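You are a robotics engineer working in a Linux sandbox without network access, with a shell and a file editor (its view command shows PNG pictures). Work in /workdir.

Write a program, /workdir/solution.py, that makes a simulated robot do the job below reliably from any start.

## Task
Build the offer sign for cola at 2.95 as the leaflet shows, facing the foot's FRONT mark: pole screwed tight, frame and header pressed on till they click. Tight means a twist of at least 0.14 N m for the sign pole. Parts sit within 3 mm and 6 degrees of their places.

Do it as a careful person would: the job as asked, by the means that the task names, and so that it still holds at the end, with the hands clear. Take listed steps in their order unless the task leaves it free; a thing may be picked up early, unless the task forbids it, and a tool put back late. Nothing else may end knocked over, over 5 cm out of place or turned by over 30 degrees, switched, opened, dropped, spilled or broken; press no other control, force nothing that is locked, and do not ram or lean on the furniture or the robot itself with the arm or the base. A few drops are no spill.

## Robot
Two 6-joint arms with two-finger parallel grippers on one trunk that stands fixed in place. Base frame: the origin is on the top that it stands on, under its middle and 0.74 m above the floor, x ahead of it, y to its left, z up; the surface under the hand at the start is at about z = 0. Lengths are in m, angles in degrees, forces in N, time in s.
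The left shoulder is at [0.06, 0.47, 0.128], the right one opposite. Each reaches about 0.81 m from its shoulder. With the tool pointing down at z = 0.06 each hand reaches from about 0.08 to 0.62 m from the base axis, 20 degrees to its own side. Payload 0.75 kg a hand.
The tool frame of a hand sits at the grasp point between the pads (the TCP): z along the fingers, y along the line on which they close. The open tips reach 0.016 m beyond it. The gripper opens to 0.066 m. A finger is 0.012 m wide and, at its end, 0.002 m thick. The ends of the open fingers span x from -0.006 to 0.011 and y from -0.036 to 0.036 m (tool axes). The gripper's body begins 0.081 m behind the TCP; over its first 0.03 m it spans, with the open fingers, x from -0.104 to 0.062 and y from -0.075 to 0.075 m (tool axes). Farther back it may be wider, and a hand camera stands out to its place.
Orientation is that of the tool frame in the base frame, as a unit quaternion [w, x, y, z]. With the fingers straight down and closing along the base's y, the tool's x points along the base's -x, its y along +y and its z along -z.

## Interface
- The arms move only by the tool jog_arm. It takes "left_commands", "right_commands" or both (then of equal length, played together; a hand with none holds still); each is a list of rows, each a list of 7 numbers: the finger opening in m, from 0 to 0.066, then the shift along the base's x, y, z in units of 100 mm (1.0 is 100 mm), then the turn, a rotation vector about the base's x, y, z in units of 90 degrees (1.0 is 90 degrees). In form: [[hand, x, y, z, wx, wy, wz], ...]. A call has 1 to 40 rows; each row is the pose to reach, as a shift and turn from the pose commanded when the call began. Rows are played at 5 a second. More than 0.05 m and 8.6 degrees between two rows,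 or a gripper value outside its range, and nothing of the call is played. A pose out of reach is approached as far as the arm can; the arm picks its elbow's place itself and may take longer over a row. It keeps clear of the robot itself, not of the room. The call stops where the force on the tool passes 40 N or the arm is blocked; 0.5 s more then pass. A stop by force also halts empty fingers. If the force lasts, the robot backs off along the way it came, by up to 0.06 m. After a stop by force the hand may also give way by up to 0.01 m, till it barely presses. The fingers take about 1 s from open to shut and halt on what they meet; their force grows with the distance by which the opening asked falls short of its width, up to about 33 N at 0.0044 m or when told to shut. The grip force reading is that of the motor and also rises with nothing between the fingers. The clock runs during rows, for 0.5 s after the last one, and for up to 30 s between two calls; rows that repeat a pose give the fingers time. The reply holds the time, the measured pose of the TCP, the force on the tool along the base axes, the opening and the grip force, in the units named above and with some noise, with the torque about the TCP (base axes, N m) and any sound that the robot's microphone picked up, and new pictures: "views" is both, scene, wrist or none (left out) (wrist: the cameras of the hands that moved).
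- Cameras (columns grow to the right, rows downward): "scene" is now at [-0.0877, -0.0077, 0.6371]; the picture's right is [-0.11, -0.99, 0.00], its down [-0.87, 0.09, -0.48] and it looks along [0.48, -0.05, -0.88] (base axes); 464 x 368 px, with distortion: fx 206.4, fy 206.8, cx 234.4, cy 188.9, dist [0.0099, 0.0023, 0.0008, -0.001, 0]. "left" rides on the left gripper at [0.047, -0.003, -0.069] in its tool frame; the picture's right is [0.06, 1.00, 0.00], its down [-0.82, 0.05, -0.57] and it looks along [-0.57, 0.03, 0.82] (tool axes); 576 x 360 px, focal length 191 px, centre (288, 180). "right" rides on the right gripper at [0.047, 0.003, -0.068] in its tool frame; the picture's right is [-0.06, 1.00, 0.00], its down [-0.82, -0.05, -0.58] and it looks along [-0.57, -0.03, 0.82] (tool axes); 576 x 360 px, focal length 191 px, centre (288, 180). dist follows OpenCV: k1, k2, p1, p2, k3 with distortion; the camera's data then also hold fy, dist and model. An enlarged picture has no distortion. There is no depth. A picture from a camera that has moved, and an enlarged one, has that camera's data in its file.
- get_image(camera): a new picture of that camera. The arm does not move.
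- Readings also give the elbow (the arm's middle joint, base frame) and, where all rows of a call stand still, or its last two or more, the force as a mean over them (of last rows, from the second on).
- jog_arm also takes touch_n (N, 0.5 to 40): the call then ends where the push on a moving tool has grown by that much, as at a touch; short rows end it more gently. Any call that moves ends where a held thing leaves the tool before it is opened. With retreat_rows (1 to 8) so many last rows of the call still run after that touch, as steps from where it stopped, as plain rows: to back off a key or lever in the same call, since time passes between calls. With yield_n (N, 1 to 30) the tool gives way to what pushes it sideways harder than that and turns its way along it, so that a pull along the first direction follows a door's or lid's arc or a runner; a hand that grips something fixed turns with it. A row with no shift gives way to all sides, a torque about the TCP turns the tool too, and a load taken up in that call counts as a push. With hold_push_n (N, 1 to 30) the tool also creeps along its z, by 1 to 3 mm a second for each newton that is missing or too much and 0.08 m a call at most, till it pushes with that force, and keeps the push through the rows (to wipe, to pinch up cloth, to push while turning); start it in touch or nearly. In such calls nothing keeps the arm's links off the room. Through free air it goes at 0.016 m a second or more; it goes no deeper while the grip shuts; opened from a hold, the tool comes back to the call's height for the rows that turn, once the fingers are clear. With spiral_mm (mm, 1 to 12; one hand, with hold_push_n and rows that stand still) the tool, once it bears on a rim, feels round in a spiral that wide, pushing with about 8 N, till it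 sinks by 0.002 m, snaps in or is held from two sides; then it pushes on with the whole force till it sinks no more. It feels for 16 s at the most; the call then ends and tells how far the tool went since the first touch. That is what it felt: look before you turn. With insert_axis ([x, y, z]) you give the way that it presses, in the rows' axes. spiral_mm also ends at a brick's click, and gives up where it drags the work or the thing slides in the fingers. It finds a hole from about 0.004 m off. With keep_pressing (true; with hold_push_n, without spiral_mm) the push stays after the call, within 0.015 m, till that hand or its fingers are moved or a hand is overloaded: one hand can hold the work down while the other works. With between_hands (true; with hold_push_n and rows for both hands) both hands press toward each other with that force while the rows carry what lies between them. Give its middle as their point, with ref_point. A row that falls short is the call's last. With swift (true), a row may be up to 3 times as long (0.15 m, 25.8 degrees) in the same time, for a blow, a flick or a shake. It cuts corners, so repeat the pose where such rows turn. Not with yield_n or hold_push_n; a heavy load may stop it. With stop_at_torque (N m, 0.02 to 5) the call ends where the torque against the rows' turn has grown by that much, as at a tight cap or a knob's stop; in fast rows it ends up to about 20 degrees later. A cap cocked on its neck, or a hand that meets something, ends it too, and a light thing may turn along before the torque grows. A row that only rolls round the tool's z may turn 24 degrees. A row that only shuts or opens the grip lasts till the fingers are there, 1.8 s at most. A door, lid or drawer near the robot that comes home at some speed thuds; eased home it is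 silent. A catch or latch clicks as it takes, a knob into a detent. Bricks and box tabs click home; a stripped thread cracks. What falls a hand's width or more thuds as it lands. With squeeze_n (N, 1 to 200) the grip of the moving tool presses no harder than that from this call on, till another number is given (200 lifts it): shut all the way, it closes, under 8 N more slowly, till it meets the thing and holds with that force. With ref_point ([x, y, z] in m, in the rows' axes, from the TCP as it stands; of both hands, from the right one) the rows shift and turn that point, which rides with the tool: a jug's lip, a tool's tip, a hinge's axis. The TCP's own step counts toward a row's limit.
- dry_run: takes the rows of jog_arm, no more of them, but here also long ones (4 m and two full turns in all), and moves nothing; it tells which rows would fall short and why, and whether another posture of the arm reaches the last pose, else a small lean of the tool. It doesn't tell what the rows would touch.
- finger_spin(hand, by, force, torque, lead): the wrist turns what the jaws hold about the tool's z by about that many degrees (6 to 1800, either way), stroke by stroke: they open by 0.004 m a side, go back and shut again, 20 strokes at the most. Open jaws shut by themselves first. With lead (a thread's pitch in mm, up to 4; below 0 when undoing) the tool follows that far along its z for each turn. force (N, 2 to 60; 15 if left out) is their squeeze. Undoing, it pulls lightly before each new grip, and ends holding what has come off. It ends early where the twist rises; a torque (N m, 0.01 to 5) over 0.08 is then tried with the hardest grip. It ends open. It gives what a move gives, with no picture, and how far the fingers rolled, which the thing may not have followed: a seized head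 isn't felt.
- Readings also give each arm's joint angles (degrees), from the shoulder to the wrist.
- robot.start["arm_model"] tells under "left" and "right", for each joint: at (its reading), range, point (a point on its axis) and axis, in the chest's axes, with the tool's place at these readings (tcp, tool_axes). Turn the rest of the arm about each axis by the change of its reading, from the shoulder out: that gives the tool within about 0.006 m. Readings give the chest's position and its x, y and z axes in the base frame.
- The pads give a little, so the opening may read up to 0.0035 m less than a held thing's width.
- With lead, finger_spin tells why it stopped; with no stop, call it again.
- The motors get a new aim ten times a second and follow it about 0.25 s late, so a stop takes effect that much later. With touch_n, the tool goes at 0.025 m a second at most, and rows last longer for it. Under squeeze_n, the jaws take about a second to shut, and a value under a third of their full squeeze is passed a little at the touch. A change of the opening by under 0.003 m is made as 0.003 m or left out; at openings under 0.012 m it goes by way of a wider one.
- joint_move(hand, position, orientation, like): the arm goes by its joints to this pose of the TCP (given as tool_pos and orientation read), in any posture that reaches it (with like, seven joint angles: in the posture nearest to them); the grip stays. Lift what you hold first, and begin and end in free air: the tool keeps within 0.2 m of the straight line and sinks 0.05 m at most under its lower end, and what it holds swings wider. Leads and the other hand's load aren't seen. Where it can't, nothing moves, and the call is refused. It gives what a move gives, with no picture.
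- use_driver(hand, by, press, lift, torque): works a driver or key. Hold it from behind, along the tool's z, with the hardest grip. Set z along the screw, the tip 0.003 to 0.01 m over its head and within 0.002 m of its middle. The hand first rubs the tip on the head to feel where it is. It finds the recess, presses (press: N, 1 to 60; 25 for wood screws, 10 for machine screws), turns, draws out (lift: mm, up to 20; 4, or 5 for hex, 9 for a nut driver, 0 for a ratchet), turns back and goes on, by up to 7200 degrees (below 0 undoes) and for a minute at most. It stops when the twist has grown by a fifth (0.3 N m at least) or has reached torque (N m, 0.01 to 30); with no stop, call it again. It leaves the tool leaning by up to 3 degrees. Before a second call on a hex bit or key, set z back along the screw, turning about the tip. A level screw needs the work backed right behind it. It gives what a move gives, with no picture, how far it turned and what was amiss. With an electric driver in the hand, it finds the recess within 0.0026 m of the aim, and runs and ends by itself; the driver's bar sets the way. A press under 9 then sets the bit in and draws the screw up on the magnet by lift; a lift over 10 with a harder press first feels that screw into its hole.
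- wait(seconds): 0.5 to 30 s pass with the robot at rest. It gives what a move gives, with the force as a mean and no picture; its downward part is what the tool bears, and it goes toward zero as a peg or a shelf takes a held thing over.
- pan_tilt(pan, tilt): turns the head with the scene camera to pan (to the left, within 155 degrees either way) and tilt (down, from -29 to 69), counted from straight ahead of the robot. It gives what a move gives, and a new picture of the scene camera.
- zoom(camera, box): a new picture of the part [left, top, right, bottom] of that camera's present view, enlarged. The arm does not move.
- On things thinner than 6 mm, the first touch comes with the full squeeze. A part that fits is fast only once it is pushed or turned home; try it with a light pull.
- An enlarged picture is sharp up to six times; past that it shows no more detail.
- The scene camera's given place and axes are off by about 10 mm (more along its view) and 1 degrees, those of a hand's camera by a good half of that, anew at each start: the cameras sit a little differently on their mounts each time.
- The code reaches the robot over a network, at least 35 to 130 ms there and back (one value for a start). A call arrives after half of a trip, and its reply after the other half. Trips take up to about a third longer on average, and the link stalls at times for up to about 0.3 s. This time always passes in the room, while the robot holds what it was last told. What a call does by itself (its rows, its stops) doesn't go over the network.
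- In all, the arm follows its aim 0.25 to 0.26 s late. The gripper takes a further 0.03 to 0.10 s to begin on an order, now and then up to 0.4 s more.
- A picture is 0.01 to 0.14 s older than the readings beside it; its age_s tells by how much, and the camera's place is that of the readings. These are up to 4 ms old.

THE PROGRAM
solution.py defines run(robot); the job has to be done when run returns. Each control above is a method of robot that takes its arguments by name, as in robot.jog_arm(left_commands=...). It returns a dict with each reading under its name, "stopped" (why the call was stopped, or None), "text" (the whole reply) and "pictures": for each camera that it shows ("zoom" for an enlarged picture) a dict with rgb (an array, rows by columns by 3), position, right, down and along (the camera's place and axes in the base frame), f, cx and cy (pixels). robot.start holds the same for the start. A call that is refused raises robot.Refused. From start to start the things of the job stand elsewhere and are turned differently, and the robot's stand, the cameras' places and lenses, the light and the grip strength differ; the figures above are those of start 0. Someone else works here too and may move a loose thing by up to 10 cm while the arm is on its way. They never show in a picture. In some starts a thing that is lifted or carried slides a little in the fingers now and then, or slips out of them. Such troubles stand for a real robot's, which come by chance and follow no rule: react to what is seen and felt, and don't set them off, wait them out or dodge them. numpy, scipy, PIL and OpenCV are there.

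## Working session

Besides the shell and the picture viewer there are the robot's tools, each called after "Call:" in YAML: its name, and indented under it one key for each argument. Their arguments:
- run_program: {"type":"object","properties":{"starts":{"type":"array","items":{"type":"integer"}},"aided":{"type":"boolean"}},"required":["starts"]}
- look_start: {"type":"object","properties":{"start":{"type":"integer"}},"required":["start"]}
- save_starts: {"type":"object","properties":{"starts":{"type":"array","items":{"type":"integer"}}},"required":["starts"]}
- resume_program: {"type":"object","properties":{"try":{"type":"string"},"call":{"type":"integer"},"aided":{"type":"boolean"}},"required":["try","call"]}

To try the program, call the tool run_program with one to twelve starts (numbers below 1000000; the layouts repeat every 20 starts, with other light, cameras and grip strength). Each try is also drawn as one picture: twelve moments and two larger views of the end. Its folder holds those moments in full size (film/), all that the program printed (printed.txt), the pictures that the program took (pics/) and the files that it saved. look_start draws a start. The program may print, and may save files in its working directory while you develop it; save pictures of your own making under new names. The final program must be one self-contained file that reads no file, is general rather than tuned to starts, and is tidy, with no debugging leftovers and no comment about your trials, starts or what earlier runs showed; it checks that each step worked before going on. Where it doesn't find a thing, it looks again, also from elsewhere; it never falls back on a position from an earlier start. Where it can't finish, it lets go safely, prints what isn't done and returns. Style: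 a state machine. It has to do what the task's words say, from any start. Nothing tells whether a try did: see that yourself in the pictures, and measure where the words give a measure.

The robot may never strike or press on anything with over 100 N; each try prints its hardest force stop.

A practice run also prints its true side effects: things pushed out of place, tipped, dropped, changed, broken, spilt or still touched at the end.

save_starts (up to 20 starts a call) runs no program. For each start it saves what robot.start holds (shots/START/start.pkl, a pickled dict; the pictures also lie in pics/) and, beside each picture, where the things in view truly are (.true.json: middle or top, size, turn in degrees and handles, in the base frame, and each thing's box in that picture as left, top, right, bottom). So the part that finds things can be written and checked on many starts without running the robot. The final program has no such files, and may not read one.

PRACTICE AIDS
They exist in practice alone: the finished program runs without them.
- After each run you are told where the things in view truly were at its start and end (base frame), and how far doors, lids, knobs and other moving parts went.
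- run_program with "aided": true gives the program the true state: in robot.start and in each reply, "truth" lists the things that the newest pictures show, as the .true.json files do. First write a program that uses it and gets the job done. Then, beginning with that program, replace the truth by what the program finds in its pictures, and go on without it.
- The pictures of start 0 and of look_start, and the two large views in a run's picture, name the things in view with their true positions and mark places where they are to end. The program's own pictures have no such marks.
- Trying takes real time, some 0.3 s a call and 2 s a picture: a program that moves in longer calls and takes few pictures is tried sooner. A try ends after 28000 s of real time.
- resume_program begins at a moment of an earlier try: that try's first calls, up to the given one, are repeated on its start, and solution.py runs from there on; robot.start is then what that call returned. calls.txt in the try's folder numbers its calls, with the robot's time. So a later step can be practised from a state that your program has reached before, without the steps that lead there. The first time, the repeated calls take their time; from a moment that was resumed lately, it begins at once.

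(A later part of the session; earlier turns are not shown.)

```bash
cd /workdir; cat src/a_geom.py src/b_shapes.py
```

```text
import functools
import heapq
import itertools
import operator
from collections import namedtuple

import cv2
import numpy as np
from scipy.spatial import ConvexHull
from scipy.spatial.transform import Rotation

MM = 0.001
DEG = np.pi / 180
HANDS = ("left", "right")
OTHER = {"left": "right", "right": "left"}
DOWN = np.diag([-1.0, 1.0, -1.0])
X, Y, Z = np.eye(3)
RANDOM = np.random.default_rng(0)


# ---------------------------------------------------------------- geometry

def unit(v):
    v = np.asarray(v, float)
    return v / np.maximum(np.linalg.norm(v, axis=-1, keepdims=True), 1e-12)


def rot(v):
    return Rotation.from_rotvec(v).as_matrix()


def rotvec(R):
    return Rotation.from_matrix(R).as_rotvec()


def turn(axis, angle):
    """Rotation matrices about one coordinate axis; angle in radians, one or many."""
    c, s = np.cos(angle), np.sin(angle)
    i, j = (axis + 1) % 3, (axis + 2) % 3
    R = np.zeros(np.shape(angle) + (3, 3))
    R[..., axis, axis] = 1
    R[..., i, i], R[..., j, j], R[..., j, i], R[..., i, j] = c, c, s, -s
    return R


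def rx(degrees):
    return turn(0, degrees * DEG)


def ry(degrees):
    return turn(1, degrees * DEG)


def rz(degrees):
    return turn(2, degrees * DEG)


def pose(p=(0, 0, 0), R=np.eye(3)):
    T = np.eye(4)
    T[:3, :3], T[:3, 3] = R, p
    return T


def at(x=0, y=0, z=0, R=np.eye(3)):
    """A pose given in millimetres."""
    return pose(np.array([x, y, z]) * MM, R)


def inv(T):
    return pose(-T[:3, :3].T @ T[:3, 3], T[:3, :3].T)


def apply(T, points):
    """Points carried by one pose, or by each of many."""
    return np.asarray(points) @ np.swapaxes(T[..., :3, :3], -1, -2) + (T[:3, 3] if T.ndim == 2 else T[:, None, :3, 3])


def offset(T, origin):
    """Shift and rotation vector, in the parent's axes, that take origin to T."""
    return np.r_[T[:3, 3] - origin[:3, 3], rotvec(T[:3, :3] @ origin[:3, :3].T)]


def moved(T, step):
    return pose(T[:3, 3] + step[:3], rot(step[3:]) @ T[:3, :3])


def yaw_of(T):
    return np.arctan2(T[1, 0], T[0, 0]) / DEG


def spread(x, y, z, wx, wy, wz):
    """Standard deviations of a pose, given in millimetres and degrees."""
    return np.array([x * MM, y * MM, z * MM, wx * DEG, wy * DEG, wz * DEG])


# ---------------------------------------------------------------- models of the parts

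CREASE, STEP, OUTLINE, MARK = range(4)
DARK = (-1 / 3, -1 / 3, -1 / 3)


class Shape:
    """A solid of boxes (x0 x1 y0 y1 z0 z1 rounding) and upright cylinders (r z0 z1), in mm.

    Wires are further edges (from, to, outward, kind). The tint is the colour direction in
    which the part differs from its background. The hull is what collisions are tested on.
    """

    def __init__(self, boxes=(), cylinders=(), wires=(), tint=None, hull=None, prints=()):
        boxes = np.array(boxes, float).reshape(-1, 7) * MM
        self.lo, self.hi, self.rounding = boxes[:, 0:6:2], boxes[:, 1:6:2], boxes[:, 6]
        self.cylinders = np.array(cylinders, float).reshape(-1, 3) * MM
        self.wires, self.tint, self.prints, self.samples = wires, tint, prints, {}
        posts = [(-r, r, -r, r, z0, z1) for r, z0, z1 in self.cylinders]
        hull = [*boxes[:, :6], *posts] if hull is None else np.array(hull) * MM
        self.hull = np.reshape(hull, (-1, 3, 2))
        self.corners = np.array([c for box in self.hull for c in itertools.product(*box)] + [np.array(wire[1]) * MM for wire in wires]
                                + [np.array(wire[0]) * MM for wire in wires])

    @property
    def size(self):
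        return np.ptp(self.corners, axis=0).max() if len(self.hull) else 0

    def flips(self):
        """The turns about its middle that leave the shape in the same box."""
        extent, middle = np.ptp(self.corners, axis=0), pose((self.corners.min(0) + self.corners.max(0)) / 2)
        turns = [rz(back) @ ry(angle) for back in (0, 180) for angle in (0, 90, 180, 270)]
        return [middle @ at(R=R) @ inv(middle) for R in turns if np.allclose(np.abs(R @ extent), extent)]

    def first_hit(self, eye, points):
        """Where the rays from the eye (0) through the points (1) first meet the solid."""
        rays = points - eye
        rays = np.where(np.abs(rays) < 1e-9, 1e-9, rays)
        spans = []
        for lo, hi, r in zip(self.lo, self.hi, self.rounding):
            a, b = (lo + 0.3 * r - eye) / rays, (hi - 0.3 * r - eye) / rays
            spans.append((np.minimum(a, b).max(1), np.maximum(a, b).min(1)))
        for r, z0, z1 in self.cylinders + np.array([-0.1, 0.1, -0.1]) * MM:
            square, along = (rays[:, :2] ** 2).sum(1), rays[:, :2] @ eye[:2]
            root = np.sqrt(np.maximum(along ** 2 - square * (eye[:2] @ eye[:2] - r * r), 0))
            a, b = (z0 - eye[2]) / rays[:, 2], (z1 - eye[2]) / rays[:, 2]
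            spans.append((np.maximum((-along - root) / square, np.minimum(a, b)),
                          np.minimum((-along + root) / square, np.maximum(a, b))))
        hit = np.full(len(points), np.inf)
        for enter, leave in spans:
            hit = np.where((enter < leave) & (enter > 0), np.minimum(hit, enter), hit)
        return hit

    def ridges(self, step):
        """Points on the edges where two faces meet: place, direction, both normals, rounding."""
        if step not in self.samples:
            rows, axes = [np.zeros((0, 13))], np.eye(3)
            for lo, hi, r in zip(self.lo, self.hi, self.rounding):
                for a, si, sj in itertools.product(range(3), (-1, 1), (-1, 1)):
                    n1, n2, length = si * axes[(a + 1) % 3], sj * axes[(a + 2) % 3], hi[a] - lo[a] - 2 * r
                    middle = (lo + hi) / 2 + (n1 + n2) * ((hi - lo) / 2 - r)
                    rows.append([[*(middle + axes[a] * length * (f - 0.5)), *axes[a], *n1, *n2, r]
                                 for f in fractions(length / step)])
            for r, z0, z1 in self.cylinders:
                angles = 2 * np.pi * fractions(max(12, 2 * np.pi * r / step))
                rows.append([[r * c, r * s, z, -s, c, 0, c, s, 0, 0, 0, up, 0]
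                             for c, s in zip(np.cos(angles), np.sin(angles)) for z, up in ((z0, -1), (z1, 1))])
            self.samples[step] = np.split(np.vstack(rows), [3, 6, 9, 12], axis=1)
        return self.samples[step]

    def edges(self, eye, step):
        """The edge points that the eye sees: place, direction, outward direction and kind."""
        points, along, n1, n2, r = self.ridges(step)
        sight = unit(eye - points)
        faces = ((sight * n1).sum(1) > 0).astype(int) + ((sight * n2).sum(1) > 0)
        out = unit(np.cross(along, sight))
        out *= np.sign((out * (n1 + n2)).sum(1))[:, None]
        points = points + r * np.where(faces[:, None] == 2, unit(n1 + n2), out)
        found = [[a[faces > 0] for a in (points, along, out, np.where(faces == 2, CREASE, STEP))]]
        lines = [(np.array(a) * MM, np.array(b) * MM, o, kind) for a, b, o, kind in self.wires]
        for (r, z0, z1), side in itertools.product(self.cylinders, (-1, 1)):
            if np.hypot(*eye[:2]) > r:
                o = turn(2, np.arctan2(eye[1], eye[0]) + side * np.arccos(r / np.hypot(*eye[:2])))[:, 0]
                lines.append((o * r + [0, 0, z0], o * r + [0, 0, z1], o, STEP))
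        for a, b, o, kind in lines:
            f = fractions(max(2, np.linalg.norm(b - a) / step))[:, None]
            found.append([a + f * (b - a), unit(b - a) + 0 * f, unit(o) + 0 * f, np.full(len(f), kind)])
        points, along, out, kind = (np.concatenate(a) for a in zip(*found))
        seen = self.first_hit(eye, points) > 1 - 0.8 * MM / np.linalg.norm(points - eye, axis=1)
        points, along, out, kind = (a[seen] for a in (points, along, out, kind))
        free = np.isinf(self.first_hit(eye, points + out * 0.8 * MM))
        return points, along, out, np.where((kind == STEP) & free, OUTLINE, kind)


class Convex:
    """The convex solid round some points."""

    def __init__(self, points):
        self.planes = ConvexHull(points).equations

    def first_hit(self, eye, points):
        slope = (points - eye) @ self.planes[:, :3].T + 1e-12
        crossing = -(self.planes @ np.r_[eye, 1]) / slope
        enter, leave = np.where(slope < 0, crossing, 0).max(1), np.where(slope > 0, crossing, np.inf).min(1)
        return np.where(enter < leave, enter, np.inf)


class Print:
    """A pattern, from light (.) to dark (#), on a face whose pose has x to the right and z up. An exact one serves to measure by."""

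    def __init__(self, T, width, height, rows, exact=False):
        ink = np.array([[".-+#".index(c) for c in row] for row in rows.split()], float)
        x, z = np.meshgrid((fractions(ink.shape[1]) - 0.5) * width, (0.5 - fractions(len(ink))) * height)
        self.points, self.normal = apply(T, np.stack([x, 0 * x, z], -1).reshape(-1, 3) * MM), -T[:3, 1]
        self.cell, self.ink, self.exact = min(width / ink.shape[1], height / len(ink)) * MM, ink.ravel(), exact


def fractions(count):
    count = max(1, round(count))
    return (np.arange(count) + 0.5) / count


def label(x, y0, y1, z):
    """The four edges of a bright label on a dark top."""
    return [((-x, y0, z), (x, y0, z), (0, -1, 0), MARK), ((-x, y1, z), (x, y1, z), (0, 1, 0), MARK),
            ((-x, y0, z), (-x, y1, z), (-1, 0, 0), MARK), ((x, y0, z), (x, y1, z), (1, 0, 0), MARK)]


def fingers(width):
    """The outline of both fingertips as the hand's own camera sees it, in the tool frame."""
    wires = []
    for side in (-1, 1):
        for a, b, out in (((7, 0, 16), (-1.4, 0, 16), (0, -1, 0.5)),
                          ((7.8 + 0.6, 2.7, 13), (7.8 + 4.3, 11.1, -6), (1, 1, 1)),
                          ((-2.2 - 1.4, 0.35, 12), (-2.2 - 12.4, 3.4, -19), (-1, -1, 0))):
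            a, b = ((np.array(p) + [0, width / MM / 2, 0]) * [1, side, 1] for p in (a, b))
            wires.append((a, b, np.array(out) * [1, side, 1], OUTLINE))
    return Shape(wires=wires, tint=DARK)


OFFER = """
..............................................................
.+#+#+-###+-##++-###+-#--###--#-.....+###-+##+-###-+##+-####-.
.+#----#-+#-#+..+#-+#+#--#+#--#+....-#+-#-+#-.-#+..+#..-#++#-.
..+#+.-####-###-+#-..-#-+#-#+-#+....-#+-#-+##+-###-+##+-####..
.-+-#+-#+-.-#+..+#-+#+#-+#+#+-#+....-#+-#-+#..-#+..+#-.-#++#-.
.+#+#++#-..-##+-+#+##+#++#+##-#+--..-#++#-+#..-#+..+#+--#++#-.
..-+-.---...-+--.-+---+---.---+++-...-++-.--...+-..-++------..
"""
DIGITS = """
...---.. ........ ..----.. .------. ........
..####+. ..+##+-. .-#+++-. .+#####. ..+##+..
.+#..+#. .+#--#+. .+#..... .....#+. .-#--++.
.....+#. ..-..+#. .+#-+-.. ....+#.. .+#..+#.
....+#-. ...-+#-. .+####+. ....#-.. .+#-.+#-
...+#-.. ...+##-. .--..+#. ...+#... .-##+##-
..+#-... .....+#- ..-..+#- ..-#+... ..----#-
.+#+---. -##-.+#- .##--##- ..-#---- --+-.+#.
-+#####- -+####+- --####-- --+#---- --####--
-------- ---+++-- -------- -------- ---++---
"""
COLA = """
###----###
###----###
##+-...+##
##+....+##
###----###
#+++++#++#
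#--.--#--#
#-+---#--#
#-.-.--.-#
##########
"""
STEPS = """
.----------.................
.-----------................
--...---....--+....--+...-+.
.....---...----...----...-+-
..............-......-+-....
..........-...-###++.-#-....
.-++--....+...-+####.-++++-.
.#####+...-........-.--++++.
....--.-+++++-...-..........
........-----..++++-..++++-.
.................--....---..
-------+-...--.......------.
.-.....-...-..-++---........
...---..++---.+##+++-.......
.+++++-.----+.+##+++-.++++-.
.++++++.-+---.-++###--++++-.
.---+++.-++++....-...-####+.
..---.....-....##+#+..----..
.-++++-.-++++..---+-........
--.---.....--..............-
"""

# Parts have x along their length, their front toward -y, and their origin under their middle.
NUMBERS = ("two", "three", "five", "seven", "nine")
TILES = ("cola", "tea", *NUMBERS)
WEBS = ((-102, -93.9), (-26.7, -21.7), (11.5, 22.5), (55.7, 60.7), (93.9, 102))
POSTS = ((-101.5, -94.5, -2, 2, 62, 85), (94.5, 101.5, -2, 2, 62, 85))
SHAPES = {
    "leaflet": Shape(hull=[(-210, 210, 11.2 * i, 193, 0, 22.1 * (i + 1)) for i in range(12)],
                     prints=[Print(at(R=rx(-27)) @ at(z=150), 420, 300, STEPS)]),
    "foot": Shape([(-80, 80, -50, 50, 2, 14, 2.8)], [(16.6, 14, 18), (3.75, 18, 30.5)], label(30.35, -44.5, -28.05, 14.3), DARK,
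                  prints=[Print(at(0, -33, 14.3, rx(-90)), 60, 24, "### ... ...")]),
    "holder": Shape([(-85, 85, -75, 75, 0, 22, 0)], tint=(0.7, 0.1, -0.8)),
    "frame": Shape([(-102, 102, -12, 12, 0, 18, 0), (-102, 102, 2.5, 6, 18, 62, 0.8), *[(*p, 0.8) for p in POSTS],
                    *[(a, b, -2.4, 2.5, 18, 62, 0.8) for a, b in WEBS],
                    *[(max(a - 2.7, -102), min(b + 2.7, 102), -5.6, -2.4, 18, 62, 0.8) for a, b in WEBS]],
                   tint=(1, -1.25, 0.25), hull=[(-102, 102, -12, 12, 0, 18), (-102, 102, -6, 6, 18, 62), *POSTS],
                   prints=[Print(at(17, -5.6, 33.5), 21, 21, "### #.# ###")]),
    "header": Shape([(-106, 106, -8, 8, 0, 9, 0), (-106, 106, -8, 8, 7, 38, 1.8)], tint=(0.5, 0.5, -1), hull=[(-106, 106, -8, 8, 0, 38)],
                    prints=[Print(at(0, -8, 23.9), 123.7, 27.3, OFFER, True), Print(at(0, 8, 23.9, rz(180)), 123.7, 27.3, OFFER, True),
                            Print(at(R=rx(90)), 180, 15, "...... ###### ......")]),
    "pole": Shape(cylinders=[(14.5, 0, 18), (11, 18, 61.8), (3.6, 61.8, 72.8), (2.6, 72.8, 74)]),
    "cola": Shape([(-33, 33, -2, 2, 0, 66, 0)], prints=[Print(at(0, -2, 28), 40, 40, COLA)]),
    "tea": Shape([(-33, 33, -2, 2, 0, 66, 0)]),
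    **{name: Shape([(-16, 16, -2, 2, 0, 66, 0)], prints=[Print(at(0, -2, 27), 24, 30, " ".join(DIGITS.split()[i::5]))])
       for i, name in enumerate(NUMBERS)},
}
```

```bash
cd /workdir; cat src/c_vision.py
```

```text
# ---------------------------------------------------------------- fitting models to pictures

def read_camera(picture):
    U, _, Vt = np.linalg.svd(np.array([picture["right"], picture["down"], picture["along"]], float).T)
    return pose(picture["position"], U @ Vt)


class View:
    """A picture without distortion, with its camera's pose and the things that block its sight."""

    def __init__(self, picture, T, blockers=()):
        self.rgb, self.T, self.blockers = picture["rgb"], T, blockers
        self.f, self.centre = picture["f"], np.array([picture["cx"], picture["cy"]]) - 0.5
        self.image = cv2.GaussianBlur(self.rgb.astype(np.float32), (0, 0), 0.7)
        self.mask = np.zeros(self.rgb.shape[:2], np.uint8)
        self.mask[4:-4, 4:-4] = 1
        self.novelty, self.depths, self.faint = np.ones(self.mask.shape, np.float32), None, 5

    def project(self, points):
        Q = (points - self.T[:3, 3]) @ self.T[:3, :3]
        return Q[..., :2] / np.maximum(Q[..., 2:], 1e-3) * self.f + self.centre, Q[..., 2]

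    def pixels(self, uv):
        """Rows and columns, kept within the picture."""
        return tuple(np.clip(uv[..., 1 - i], 0, self.mask.shape[i] - 1).astype(int) for i in (0, 1))

    def rays(self, uv):
        return np.c_[(uv - self.centre) / self.f, np.ones(len(uv))] @ self.T[:3, :3].T

    def ground(self, uv, height):
        """Where the rays through these pixels meet a level plane."""
        rays = self.rays(uv)
        return self.T[:3, 3] + rays * (height - self.T[2, 3]) / np.minimum(rays[:, 2:], -0.05)

    def sees(self, points):
        """Which of these points lie in the picture and behind no other thing."""
        uv, depth = self.project(points)
        seen = (depth > 0.02) & (self.mask[self.pixels(uv)] > 0)
        for other, T in self.blockers:
            seen[seen] = other.first_hit(apply(inv(T), self.T[:3, 3]), apply(inv(T), points[seen])) > 0.995
        return seen

    def shades(self, design, points):
        """The picture's brightness at these points, blurred to the fineness of a print."""
        uv, depth = self.project(points)
        green = cv2.GaussianBlur(self.image[..., 1], (0, 0), 0.3 * design.cell * self.f / max(np.median(depth), 0.05))
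        return cv2.remap(green, uv.astype(np.float32), None, cv2.INTER_LINEAR, borderMode=cv2.BORDER_REPLICATE)

    def likeness(self, design, poses, cells=slice(None)):
        """How well (-1 to 1) the picture shows a print, or some of its cells, for each of many poses of its part."""
        values, ink = self.shades(design, apply(np.array(poses), design.points[cells])), design.ink[cells]
        values -= values.mean(1, keepdims=True)
        return values @ unit(ink.mean() - ink) / np.sqrt((values ** 2).sum(1) + 16 * len(ink))

    def prints(self, shape, T):
        """The shape's prints that show, each with its visible cells."""
        facing = [design for design in shape.prints if unit(apply(inv(T), self.T[:3, 3]) - design.points.mean(0)) @ design.normal > 0.25]
        shown = [(design, self.sees(apply(T, design.points))) for design in facing]
        return [(design, cells) for design, cells in shown if cells.mean() > 0.6]

    def credit(self, shape, poses):
        """What the prints that show at the first of these poses speak for each of them, or against it."""
        return sum(((0.5 if design.exact else 0.3) * (self.likeness(design, poses, cells) - 0.35)
                    for design, cells in self.prints(shape, poses[0])), np.zeros(len(poses)))

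    def derivative(self, T, points, normal):
        """How many pixels the points of a part move along these normals as its pose changes."""
        uv, depth = self.project(apply(T, points))
        gradient = np.c_[normal, -(normal * (uv - self.centre)).sum(1) / self.f] * (self.f / depth[:, None]) @ self.T[:3, :3].T
        return np.c_[gradient, np.cross(points @ T[:3, :3].T, gradient)]

    def cover(self, points):
        """Leaves out the part of the picture that these points enclose."""
        hull = cv2.convexHull(np.clip(self.project(points)[0], -1e4, 1e4).astype(np.int32))
        cv2.fillConvexPoly(self.mask, hull, 0)

    def trace(self, T, points, along, out):
        """Edge points at one pose or many: their pixel, depth, outward normal and foreshortening."""
        uv, depth = self.project(apply(T, points))
        tangent, outward = (self.project(apply(T, points + d * 1e-4))[0] - uv for d in (along, out))
        length = np.linalg.norm(tangent, axis=-1) * np.maximum(depth, 1e-3) / (1e-4 * self.f)
        normal = unit(tangent[..., ::-1] * [-1, 1])
        return uv, depth, normal * np.sign((normal * outward).sum(-1))[..., None], np.minimum(length, 1)

    def outline(self, shape, T, step):
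        """The shape's visible edge points: place, pixel, depth, outward normal, foreshortening, kind."""
        points, along, out, kind = shape.edges(apply(inv(T), self.T[:3, 3]), step)
        uv, depth, normal, length = self.trace(T, points, along, out)
        seen = (length > 0.1) & self.sees(apply(T, points))
        return [a[seen] for a in (points, uv, depth, normal, length, kind)]

    def explain(self):
        """Maps the depth of the blocking things and makes their edges count for less, and faint ones elsewhere for more."""
        grid = np.mgrid[:self.mask.shape[0]:3, :self.mask.shape[1]:3]
        eye, far = self.T[:3, 3], self.T[:3, 3] + self.rays(grid[::-1].reshape(2, -1).T + 1)
        hits = np.min([shape.first_hit(apply(inv(T), eye), apply(inv(T), far)) for shape, T in self.blockers], axis=0)
        self.depths, self.faint = self.mask * np.kron(np.minimum(hits, 9).reshape(grid.shape[1:]), np.ones((3, 3)))[:len(self.mask), :len(self.mask.T)], 1.5
        for shape, T in self.blockers:
            _, uv, depth, *_ = self.outline(shape, T, 2 * MM)
            for pixel, radius in zip(uv.round().astype(int).tolist(), 1.5 * MM * self.f / depth):
                cv2.circle(self.novelty, pixel, int(radius) + 1, 0.3, -1)
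        return self

    def shows(self, uv, depth):
        """A quick form of sees, for a view that is explained."""
        return depth < self.depths[self.pixels(uv)] + 3 * MM

    def edge_maps(self, tint, blur):
        """For each of twelve sectors, how near each pixel is to an edge that faces that way."""
        gy, gx = np.gradient(self.image @ np.float32(DARK if tint is None else tint))
        size, maps = np.hypot(gx, gy) + 1e-6, []
        strength = self.novelty * size ** 2 / (size ** 2 + self.faint ** 2)
        for c, s in turn(2, np.arange(12) * 30 * DEG)[:, :2, 0].tolist():
            cosine = -(gx * c + gy * s) / size
            response = ((np.abs(cosine) if tint is None else cosine) > 0.92) * strength
            maps.append(cv2.GaussianBlur(cv2.dilate(response, np.ones((blur, blur))), (0, 0), blur))
        return np.where(self.mask > 0, maps, 0.15)


def sector(normal):
    return np.round(np.arctan2(normal[..., 1], normal[..., 0]) / (30 * DEG)).astype(int) % 12


def measure(view, shape, T, reach, step):
    """For each model edge point, how far off the nearest strong edge of the picture lies.

    Rows: the derivative by the pose (6), the distance and the search width in pixels,
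    pixels per metre, the edge's strength (0 to 1), its foreshortening and its kind.
    """
    points, uv, depth, normal, length, kind = view.outline(shape, T, step)
    if not len(points):
        return np.zeros((0, 12))
    width = np.maximum(reach * view.f / depth, 1.5)
    half = int(min(2 * width.max() + 6, 60))
    s, profile = np.arange(-half, half + 1), 0
    for aside in (-2, 0, 2):
        grid = (uv[:, None] + s[:, None] * normal[:, None] + aside * normal[:, None, ::-1] * [-1, 1]).astype(np.float32)
        profile = profile + cv2.remap(view.image, grid, None, cv2.INTER_LINEAR, borderMode=cv2.BORDER_REPLICATE) / 3
    slope = np.gradient(profile, axis=1)
    edge = np.linalg.norm(slope, axis=2) / np.sqrt(3)
    if shape.tint is not None:
        edge[kind == OUTLINE] = np.maximum(-slope[kind == OUTLINE] @ shape.tint, 0)
    edge[kind == MARK] = np.maximum(-slope[kind == MARK].mean(2), 0)
    middle = edge[:, 3:-3]
    peak = np.maximum(middle - np.minimum(edge[:, :-6], edge[:, 6:]), 0) * (middle >= edge[:, 2:-4]) * (middle > edge[:, 4:-2])
    power = peak ** 2 / (peak ** 2 + (1.5 if shape.tint is None else 3) ** 2)
    row, best = np.arange(len(peak)), (power * peak ** 0.25 * np.exp(-0.5 * (s[3:-3] / width[:, None]) ** 2)).argmax(1)
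    a, b, c = (edge[row, best + i] for i in (2, 3, 4))
    distance = s[best + 3] + np.clip(0.5 * (a - c) / np.minimum(a - 2 * b + c, -1e-6), -0.5, 0.5)
    strength = power[row, best] * view.novelty[view.pixels(uv + distance[:, None] * normal)]
    return np.c_[view.derivative(T, points, normal), distance, width, view.f / depth, strength, length, kind]


def measure_print(view, design, cells, T):
    """Rows like those of edges: for each cell of a print, how far off the picture has its shade."""
    points, ink = apply(T, design.points[cells]), design.ink[cells]
    scale = view.f / view.project(points)[1]
    here, right, left, down, up = view.shades(design, points + np.array([0 * X, X, -X, Y, -Y])[:, None] @ view.T[:3, :3].T / scale[:, None])
    slope = np.c_[right - left, down - up] / 2
    size, one = np.linalg.norm(slope, axis=1) + 1e-6, np.ones(len(ink))
    distance = (np.polyval(np.polyfit(ink, here, 1), ink) - here) / size
    strength = max(view.likeness(design, [T], cells)[0], 0) ** 2 * size ** 2 / (size ** 2 + np.mean(size ** 2))
    return np.c_[view.derivative(T, design.points[cells], unit(slope)), distance, design.cell * scale / 2, scale, strength, one, CREASE * one]


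class Fit:
    """A shape's pose fitted to pictures under a prior, with its information and its quality."""

    def __init__(self, views, shape, T, expected, prior, reaches, step):
        self.T, self.quality, self.information = T, 0.0, np.zeros((6, 6))
        for reach in reaches:
            rows = np.vstack([measure(view, shape, self.T, reach, step) for view in views]
                             + [measure_print(views[0], design, cells, self.T) for design, cells in views[0].prints(shape, self.T) if design.exact])
            J, (distance, width, scale, strength, length, kind) = rows[:, :6], rows[:, 6:].T
            main = (kind >= OUTLINE) | (shape.tint is None)
            if length[main].sum() < 6:
                self.quality = 0.0
                return
            weight = strength * length * np.where(main, 0.5, 0.15) / (1 + (0.3 * width) ** 2 + (0.2 * MM * scale) ** 2)
            pull, x = prior @ offset(self.T, expected), np.zeros(6)
            for softness in (1.2, 1.2, 0.6, 0.6, 0.6, 0.6, 0.6):
                w = weight / (1 + ((distance - J @ x) / (softness * width)) ** 2) ** 2
                self.information = J.T @ (J * w[:, None])
                x = np.linalg.solve(self.information + prior, J.T @ (w * distance) - pull)
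            self.T = moved(self.T, x)
            match = strength / (1 + ((distance - J @ x) / (0.6 * width)) ** 4)
            self.quality = np.average(match[main], weights=length[main])
        self.quality += views[0].credit(shape, [self.T])[0]


def guesses(view, shape, T, covariance, step, count=3000, keep=6):
    """Of many poses drawn round T, those whose outline and prints agree best with the picture."""
    points, uv, _, normal, _, kind = view.outline(shape, T, step)
    points, uv, normal, kind = (a[(kind >= OUTLINE) | (shape.tint is None)] for a in (points, uv, normal, np.maximum(kind, OUTLINE)))
    if len(points) < 6:
        return [T]
    steps = np.vstack([np.zeros(6), RANDOM.multivariate_normal(np.zeros(6), covariance, count)])
    poses = np.tile(T, (len(steps), 1, 1))
    poses[:, :3, :3], poses[:, :3, 3] = rot(steps[:, 3:]) @ T[:3, :3], T[:3, 3] + steps[:, :3]
    pixels = view.project(apply(poses, points))[0]
    blur, total = int(np.clip(np.median(np.linalg.norm(pixels - uv, axis=2)) / 8, 1, 6)), view.credit(shape, poses)
    for k in np.unique(kind):
        maps = view.edge_maps(shape.tint if k == OUTLINE else -np.array(DARK), blur)
        total += maps[(sector(normal[kind == k]), *view.pixels(pixels[:, kind == k]))].sum(1) / len(kind)
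    return [T, *poses[np.argsort(-total)[:keep]]]


def locate(views, shape, expected, covariance):
    """Finds a shape near its expected pose; the first view shows the most of it."""
    step = 2 * MM if shape.size > 0.1 else MM
    prior = np.linalg.inv(covariance)

    def merit(fit):
        return fit.quality - 0.004 * offset(fit.T, expected) @ prior @ offset(fit.T, expected)

    starts = guesses(views[0], shape, expected, covariance, 2 * step)
    rough = [Fit(views[:1], shape, T, expected, prior, np.array(reaches) * MM, 2 * step)
             for poses, reaches in ((starts[:3], (4, 3, 2, 1, 0.5)), (starts, (1.5, 1, 0.5))) for T in poses]
    return max((Fit(views, shape, fit.T, expected, prior, np.array([0.7, 0.5, 0.3]) * MM, step)
                for fit in sorted(rough, key=merit)[-2:]), key=merit)
```

```bash
cd /workdir; cat src/d_arm.py src/e_world.py src/f_space.py
```

```text
# ---------------------------------------------------------------- the arms

SHOULDER = {"left": np.array([0.06, 0.47, 0.128]), "right": np.array([0.06, -0.47, 0.128])}
UPPER_ARM, FOREARM, HAND_LENGTH = np.array([0.06, 0, 0.3]), 0.3, 0.2
JOINT_RANGE = np.array([[-172, -100, 6, -172, 8, -172], [172, 68, 172, 172, 123, 172]]) * DEG


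def links(hand, q):
    """Elbow, wrist and tool pose at joint angles q (one set or many)."""
    q = np.asarray(q)
    R = turn(2, q[..., 0]) @ turn(1, q[..., 1])
    elbow = SHOULDER[hand] + R @ UPPER_ARM
    R = R @ turn(1, q[..., 2])
    wrist = elbow + FOREARM * R[..., 2]
    T = np.zeros(q.shape[:-1] + (4, 4))
    T[..., :3, :3] = R @ turn(2, q[..., 3]) @ turn(1, q[..., 4]) @ turn(2, q[..., 5])
    T[..., :3, 3], T[..., 3, 3] = wrist + HAND_LENGTH * T[..., :3, 2], 1
    return elbow, wrist, T


def tool_at(hand, q):
    return links(hand, q)[2]


def joints_for(hand, T):
    """Joint angles for tool poses (one or many); a pose out of reach gives a stretched arm."""
    T = np.asarray(T)
    w = T[..., :3, 3] - HAND_LENGTH * T[..., :3, 2] - SHOULDER[hand]
    upper, bend = np.linalg.norm(UPPER_ARM), np.arctan2(UPPER_ARM[0], UPPER_ARM[2])
    d, lean = np.linalg.norm(w, axis=-1), np.arctan2(np.hypot(w[..., 0], w[..., 1]), w[..., 2])
    first = lean - np.arccos(np.clip((upper ** 2 + d * d - FOREARM ** 2) / (2 * upper * d), -1, 1))
    second = lean + np.arccos(np.clip((FOREARM ** 2 + d * d - upper ** 2) / (2 * FOREARM * d), -1, 1))
    swing = np.arctan2(w[..., 1], w[..., 0])
    M = np.swapaxes(turn(2, swing) @ turn(1, second), -1, -2) @ T[..., :3, :3]
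    return np.stack([swing, first - bend, second - first + bend, np.arctan2(M[..., 1, 2], M[..., 0, 2]),
                     np.arccos(np.clip(M[..., 2, 2], -1, 1)), np.arctan2(M[..., 2, 1], -M[..., 2, 0])], axis=-1)


def ease(q):
    """How far, in degrees, the joints stay inside their ranges, short of a stretched arm and of a wrist over the shoulder."""
    radius = (turn(1, q[..., 1]) @ UPPER_ARM)[..., 0] + FOREARM * np.sin(q[..., 1] + q[..., 2])
    limits = np.minimum(q - JOINT_RANGE[0], JOINT_RANGE[1] - q).min(-1)
    return np.min([limits, q[..., 2] - 26 * DEG, (radius - 0.07) / FOREARM], axis=0) / DEG


# ---------------------------------------------------------------- what the robot knows

class Thing:
    def __init__(self, shape, parent, reference, index):
        self.shape, self.parent, self.reference, self.index = shape, parent, reference, index


class World:
    """A Kalman filter over the joints' zero errors, the cameras' mounts and the poses of the things.

    A thing's pose counts from its parent: the base (None), a hand or another thing.
    """

    def __init__(self):
        self.x, self.P, self.things, self.slots, self.joints = np.zeros(0), np.zeros((0, 0)), {}, {}, {}
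        self.zero = {hand: self.grow(np.array([0.8, 0.8, 0.8, 2.5, 2.5, 3]) * DEG) for hand in HANDS}
        self.mount = {hand: self.grow(spread(5, 5, 5, 0.6, 0.6, 0.6)) for hand in HANDS}
        self.mount["scene"] = self.grow(spread(8, 8, 12, 1, 1, 1))

    def grow(self, sigma):
        self.x, self.P = np.r_[self.x, np.zeros(6)], np.pad(self.P, (0, 6))
        index = np.arange(len(self.x) - 6, len(self.x))
        self.P[index, index] = sigma ** 2
        return index

    def put(self, name, shape, parent, T, sigma):
        """Sets a thing down at T in its parent's frame, forgetting where it was."""
        if name not in self.slots:
            self.slots[name] = self.grow(sigma)
        index = self.slots[name]
        self.x[index], self.P[index], self.P[:, index] = 0, 0, 0
        self.P[index, index] = sigma ** 2
        self.things[name] = Thing(shape, parent, T, index)

    def doubt(self, name, sigma):
        index = self.things[name].index
        self.P[index, index] += sigma ** 2

    def loosen(self, hand, angle):
        """The joints' errors change with the posture; angle is how far the arm moves."""
        self.P[self.zero[hand], self.zero[hand]] += (np.array([0.15, 0.2, 0.2, 0.5, 0.5, 0.3]) * DEG) ** 2 * min(angle, 1)

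    def relative(self, name, x=None):
        """A thing's pose in its parent's frame. What a hand holds turns about the fingers."""
        thing = self.things[name]
        step = (self.x if x is None else x)[thing.index]
        return moved(np.eye(4), step) @ thing.reference if thing.parent in HANDS else moved(thing.reference, step)

    def place(self, name, x=None):
        """The true pose of a thing or of a hand's tool in the base frame."""
        x = self.x if x is None else x
        if name is None:
            return np.eye(4)
        if name in HANDS:
            return tool_at(name, self.joints[name] + x[self.zero[name]])
        return self.place(self.things[name].parent, x) @ self.relative(name, x)

    def lineage(self, name):
        """The name and all that it rides on."""
        if name is None:
            return []
        return [name] + ([] if name in HANDS else self.lineage(self.things[name].parent))

    def riders(self, name):
        """All that rides on a thing or a hand."""
        direct = [other for other, thing in self.things.items() if thing.parent == name]
        return direct + [rider for other in direct for rider in self.riders(other)]

    def camera(self, camera, nominal, x=None):
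        """A camera's true pose, from its nominal one in the tool frame (scene: in the base frame)."""
        error = moved(np.eye(4), (self.x if x is None else x)[self.mount[camera]])
        return self.place(camera if camera in HANDS else None, x) @ nominal @ error

    def expect(self, name, camera, nominal):
        """How the pose in which a camera sees a thing varies with the filter's state."""
        expected, eye = self.place(name), self.camera(camera, nominal)
        blocks = [self.zero[n] if n in HANDS else self.things[n].index for n in self.lineage(name)]
        J = np.zeros((6, len(self.x)))
        for i in np.unique(np.r_[(*blocks, self.mount[camera], self.zero.get(camera, []))]).astype(int):
            x = self.x + 1e-6 * (np.arange(len(self.x)) == i)
            J[:, i] = offset(eye @ inv(self.camera(camera, nominal, x)) @ self.place(name, x), expected) / 1e-6
        slack = spread(0.15, 0.15, 0.15, 0.1, 0.1, 0.1) * (1 if camera in HANDS else 4)
        return J, J @ self.P @ J.T + np.diag(slack ** 2)

    def learn(self, name, J, covariance, fit, blur):
        """Takes in a fit that was made under this covariance; blur is the covariance of the fit's own errors."""
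        prior, soften = np.linalg.inv(covariance), np.linalg.inv(np.eye(6) + fit.information @ blur)
        posterior, gain = np.linalg.inv(prior + soften @ fit.information), self.P @ J.T @ prior
        self.x = self.x + gain @ posterior @ soften @ (prior + fit.information) @ offset(fit.T, self.place(name))
        self.P = self.P - gain @ (covariance - posterior) @ gain.T
        self.P = (self.P + self.P.T) / 2

    def hand_to(self, name, parent, sigma):
        """Makes a thing ride on another parent from where it is."""
        self.put(name, self.things[name].shape, parent, inv(self.place(parent)) @ self.place(name), sigma)

    def carried(self, hand):
        return [name for name in self.riders(hand) if name in SHAPES]


# ---------------------------------------------------------------- clearance and paths

PALM = np.array([(-30, 24, -76, 76, -104, -75), (20, 63, -14, 14, -92, -62),
                 (-118, -30, -33, 33, -145, -95), (-40, 28, -35, 35, -220, -100)]).reshape(-1, 3, 2) * MM
FINGER = np.array([(-5, 9.4, 0, 4.5, 8, 16), (-8, 11, 0, 8, 0, 8), (-11.4, 13, 0, 12.5, -10, 0),
                   (-16, 16, 0, 18, -22, -10), (-24, 24, 0, 24, -36, -22), (-32, 32, 0, 30, -75, -36)]).reshape(-1, 3, 2) * MM
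FIXTURES = [(T, np.reshape(boxes, (-1, 3, 2)) * MM) for T, boxes in (
    (at(), [(-50, 62, -55, 55, 0, 20)]), (at(10, R=ry(-18)), [(-40, 32, -32, 32, 0, 400), (-40, 32, -32, 32, 400, 650)]),
    (at(), [(-250, 20, -90, 90, 560, 750)]),
    *((at(60, side * 470), [(-100, 102, -102, 102, 0, 10), (-185, 75, -72, 72, 0, 130)]) for side in (1, -1)))]
FINGER_SHADOWS = [np.array([(x, y, z) for z, xs, ys in levels for x in xs for y in ys]) * MM for levels in (
    ((16.5, (-3, 8.6), (-0.7, 2.4)), (-42, (-24, 20), (4.5, 28))), ((-36, (0, 21), (4.5, 34)), (-52, (0, 32), (5.5, 34))))]
LINK_RADIUS = 0.04


def skin(boxes, spacing):
    """Points on the surfaces of boxes."""
    points = []
    for box in boxes:
        grid = np.array(list(itertools.product(*(np.linspace(a, b, int((b - a) / spacing) + 2) for a, b in box))))
        points.append(grid[np.isclose(grid[..., None], box).any((1, 2))])
    return np.vstack(points)


PALM_SKIN = skin(PALM, 0.02)
FINGER_SKIN = np.vstack([skin(FINGER[:3], 0.007), skin(FINGER[3:], 0.014)])


def finger_points(width, points=FINGER_SKIN):
    return np.vstack([(points + [0, width / 2, 0]) * [1, side, 1] for side in (-1, 1)])


def hand_points(width):
    return np.vstack([finger_points(width), PALM_SKIN])


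def hand_boxes(width):
    finger = FINGER + np.array([0, width / 2, 0])[:, None]
    return np.vstack([PALM, finger, np.sort(finger * np.array([1, -1, 1])[:, None], axis=2)])


def arm_boxes(hand, q, width):
    """An arm as obstacles: pairs of a pose and the boxes in it."""
    elbow, wrist, T = links(hand, q)
    solids = [(T, hand_boxes(width))]
    for a, b in ((SHOULDER[hand], elbow), (elbow, wrist)):
        z = unit(b - a)
        y = np.array([-np.sin(q[0]), np.cos(q[0]), 0])
        box = np.array([[(0, 0), (0, 0), (0, np.linalg.norm(b - a))]]) + [-LINK_RADIUS, LINK_RADIUS]
        solids.append((pose(a, np.c_[np.cross(y, z), y, z]), box))
    return solids


def gap(points, solids, far=0.06):
    """The least distance from each set of points to any of the solids, up to far."""
    least = np.full(points.shape[:-1], far)
    for T, boxes in solids:
        local = (points - T[:3, 3]) @ T[:3, :3]
        near = ((local > boxes[..., 0].min(0) - far) & (local < boxes[..., 1].max(0) + far)).all(-1)
        if near.any():
            beyond = np.maximum(boxes[..., 0] - local[near][:, None], local[near][:, None] - boxes[..., 1])
            distance = np.linalg.norm(np.maximum(beyond, 0), axis=2) + np.minimum(beyond.max(2), 0)
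            least[near] = np.minimum(least[near], distance.min(1))
    return least.min(-1)


class Space:
    """The room that one arm, with given points on its tool, has among given solids."""

    def __init__(self, hand, points, solids):
        self.hand, self.points, self.solids = hand, points, solids

    def clearance(self, q, table=0.0):
        """For each set of joint angles, the least distance to a solid or to the table at this height."""
        q = np.reshape(q, (-1, 6))
        elbow, wrist, T = links(self.hand, q)
        points = apply(T, self.points)
        forearm = elbow[:, None] + np.linspace(0, 1, 8)[:, None] * (wrist - elbow)[:, None]
        return np.min([gap(points, self.solids), points[..., 2].min(1) - table,
                       gap(forearm, self.solids, 0.1) - LINK_RADIUS], axis=0)

    def sweep(self, a, b):
        """Joint angles from a to b, so dense that no point of the hand jumps over 15 mm."""
        count = int(np.abs(b - a) @ [0.6, 0.6, 0.5, 0.25, 0.25, 0.15] / 0.015) + 2
        return np.linspace(a, b, count)

    def exits(self, q):
        """Postures by way of which the arm may leave or reach this one: lifted, drawn back or folded."""
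        T = tool_at(self.hand, q)
        lifted = joints_for(self.hand, [at(z=z) @ T for z in (25, 50, 100, 180)] + [T @ at(z=-50)])
        return [exit_ for exit_ in (*lifted, np.r_[q[0], -25 * DEG, 95 * DEG, q[3:]]) if ease(exit_) > -5]

    def path(self, start, goal, margin=0.025):
        """Joint angles through which the arm passes freely from start to goal, or None."""
        tools, room = tool_at(self.hand, np.array([start, goal])), self.clearance([start, goal])
        least_ease = min(-5, ease(start) - 1, ease(goal) - 1)

        @functools.cache
        def free(a, b):
            q = self.sweep(np.array(a), np.array(b))
            away = np.linalg.norm(tool_at(self.hand, q)[:, None, :3, 3] - tools[:, :3, 3], axis=2)
            need = np.minimum(np.minimum(room - MM, np.maximum(room - 0.01, 0.004)) + 0.1 * away, margin).min(1)
            return ease(q).min() > least_ease and all((self.clearance(q[i::6]) >= need[i::6]).all() for i in (0, 3, 1, 4, 2, 5) if i < len(q))

        ups, downs = self.exits(start), self.exits(goal)
        vias = (start + goal) / 2 + RANDOM.normal(0, 0.35, (150, 6))
        vias = vias[(ease(vias) > 10) & (np.abs(tool_at(self.hand, vias)[:, 2, 3] - 0.29) < 0.1)]
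        vias = [q for q in vias[:30] if self.clearance(q)[0] > margin]
        routes = [np.array([start, *up, *via, *down, goal]) for up in [[], *zip(ups)] for down in [[], *zip(downs)] for via in [[], *zip(vias)]]
        for route in sorted(routes, key=lambda route: np.linalg.norm(np.diff(route, axis=0), axis=1).sum()):
            if all(free(tuple(a), tuple(b)) for a, b in zip(route, route[1:])):
                return route
        return None
```

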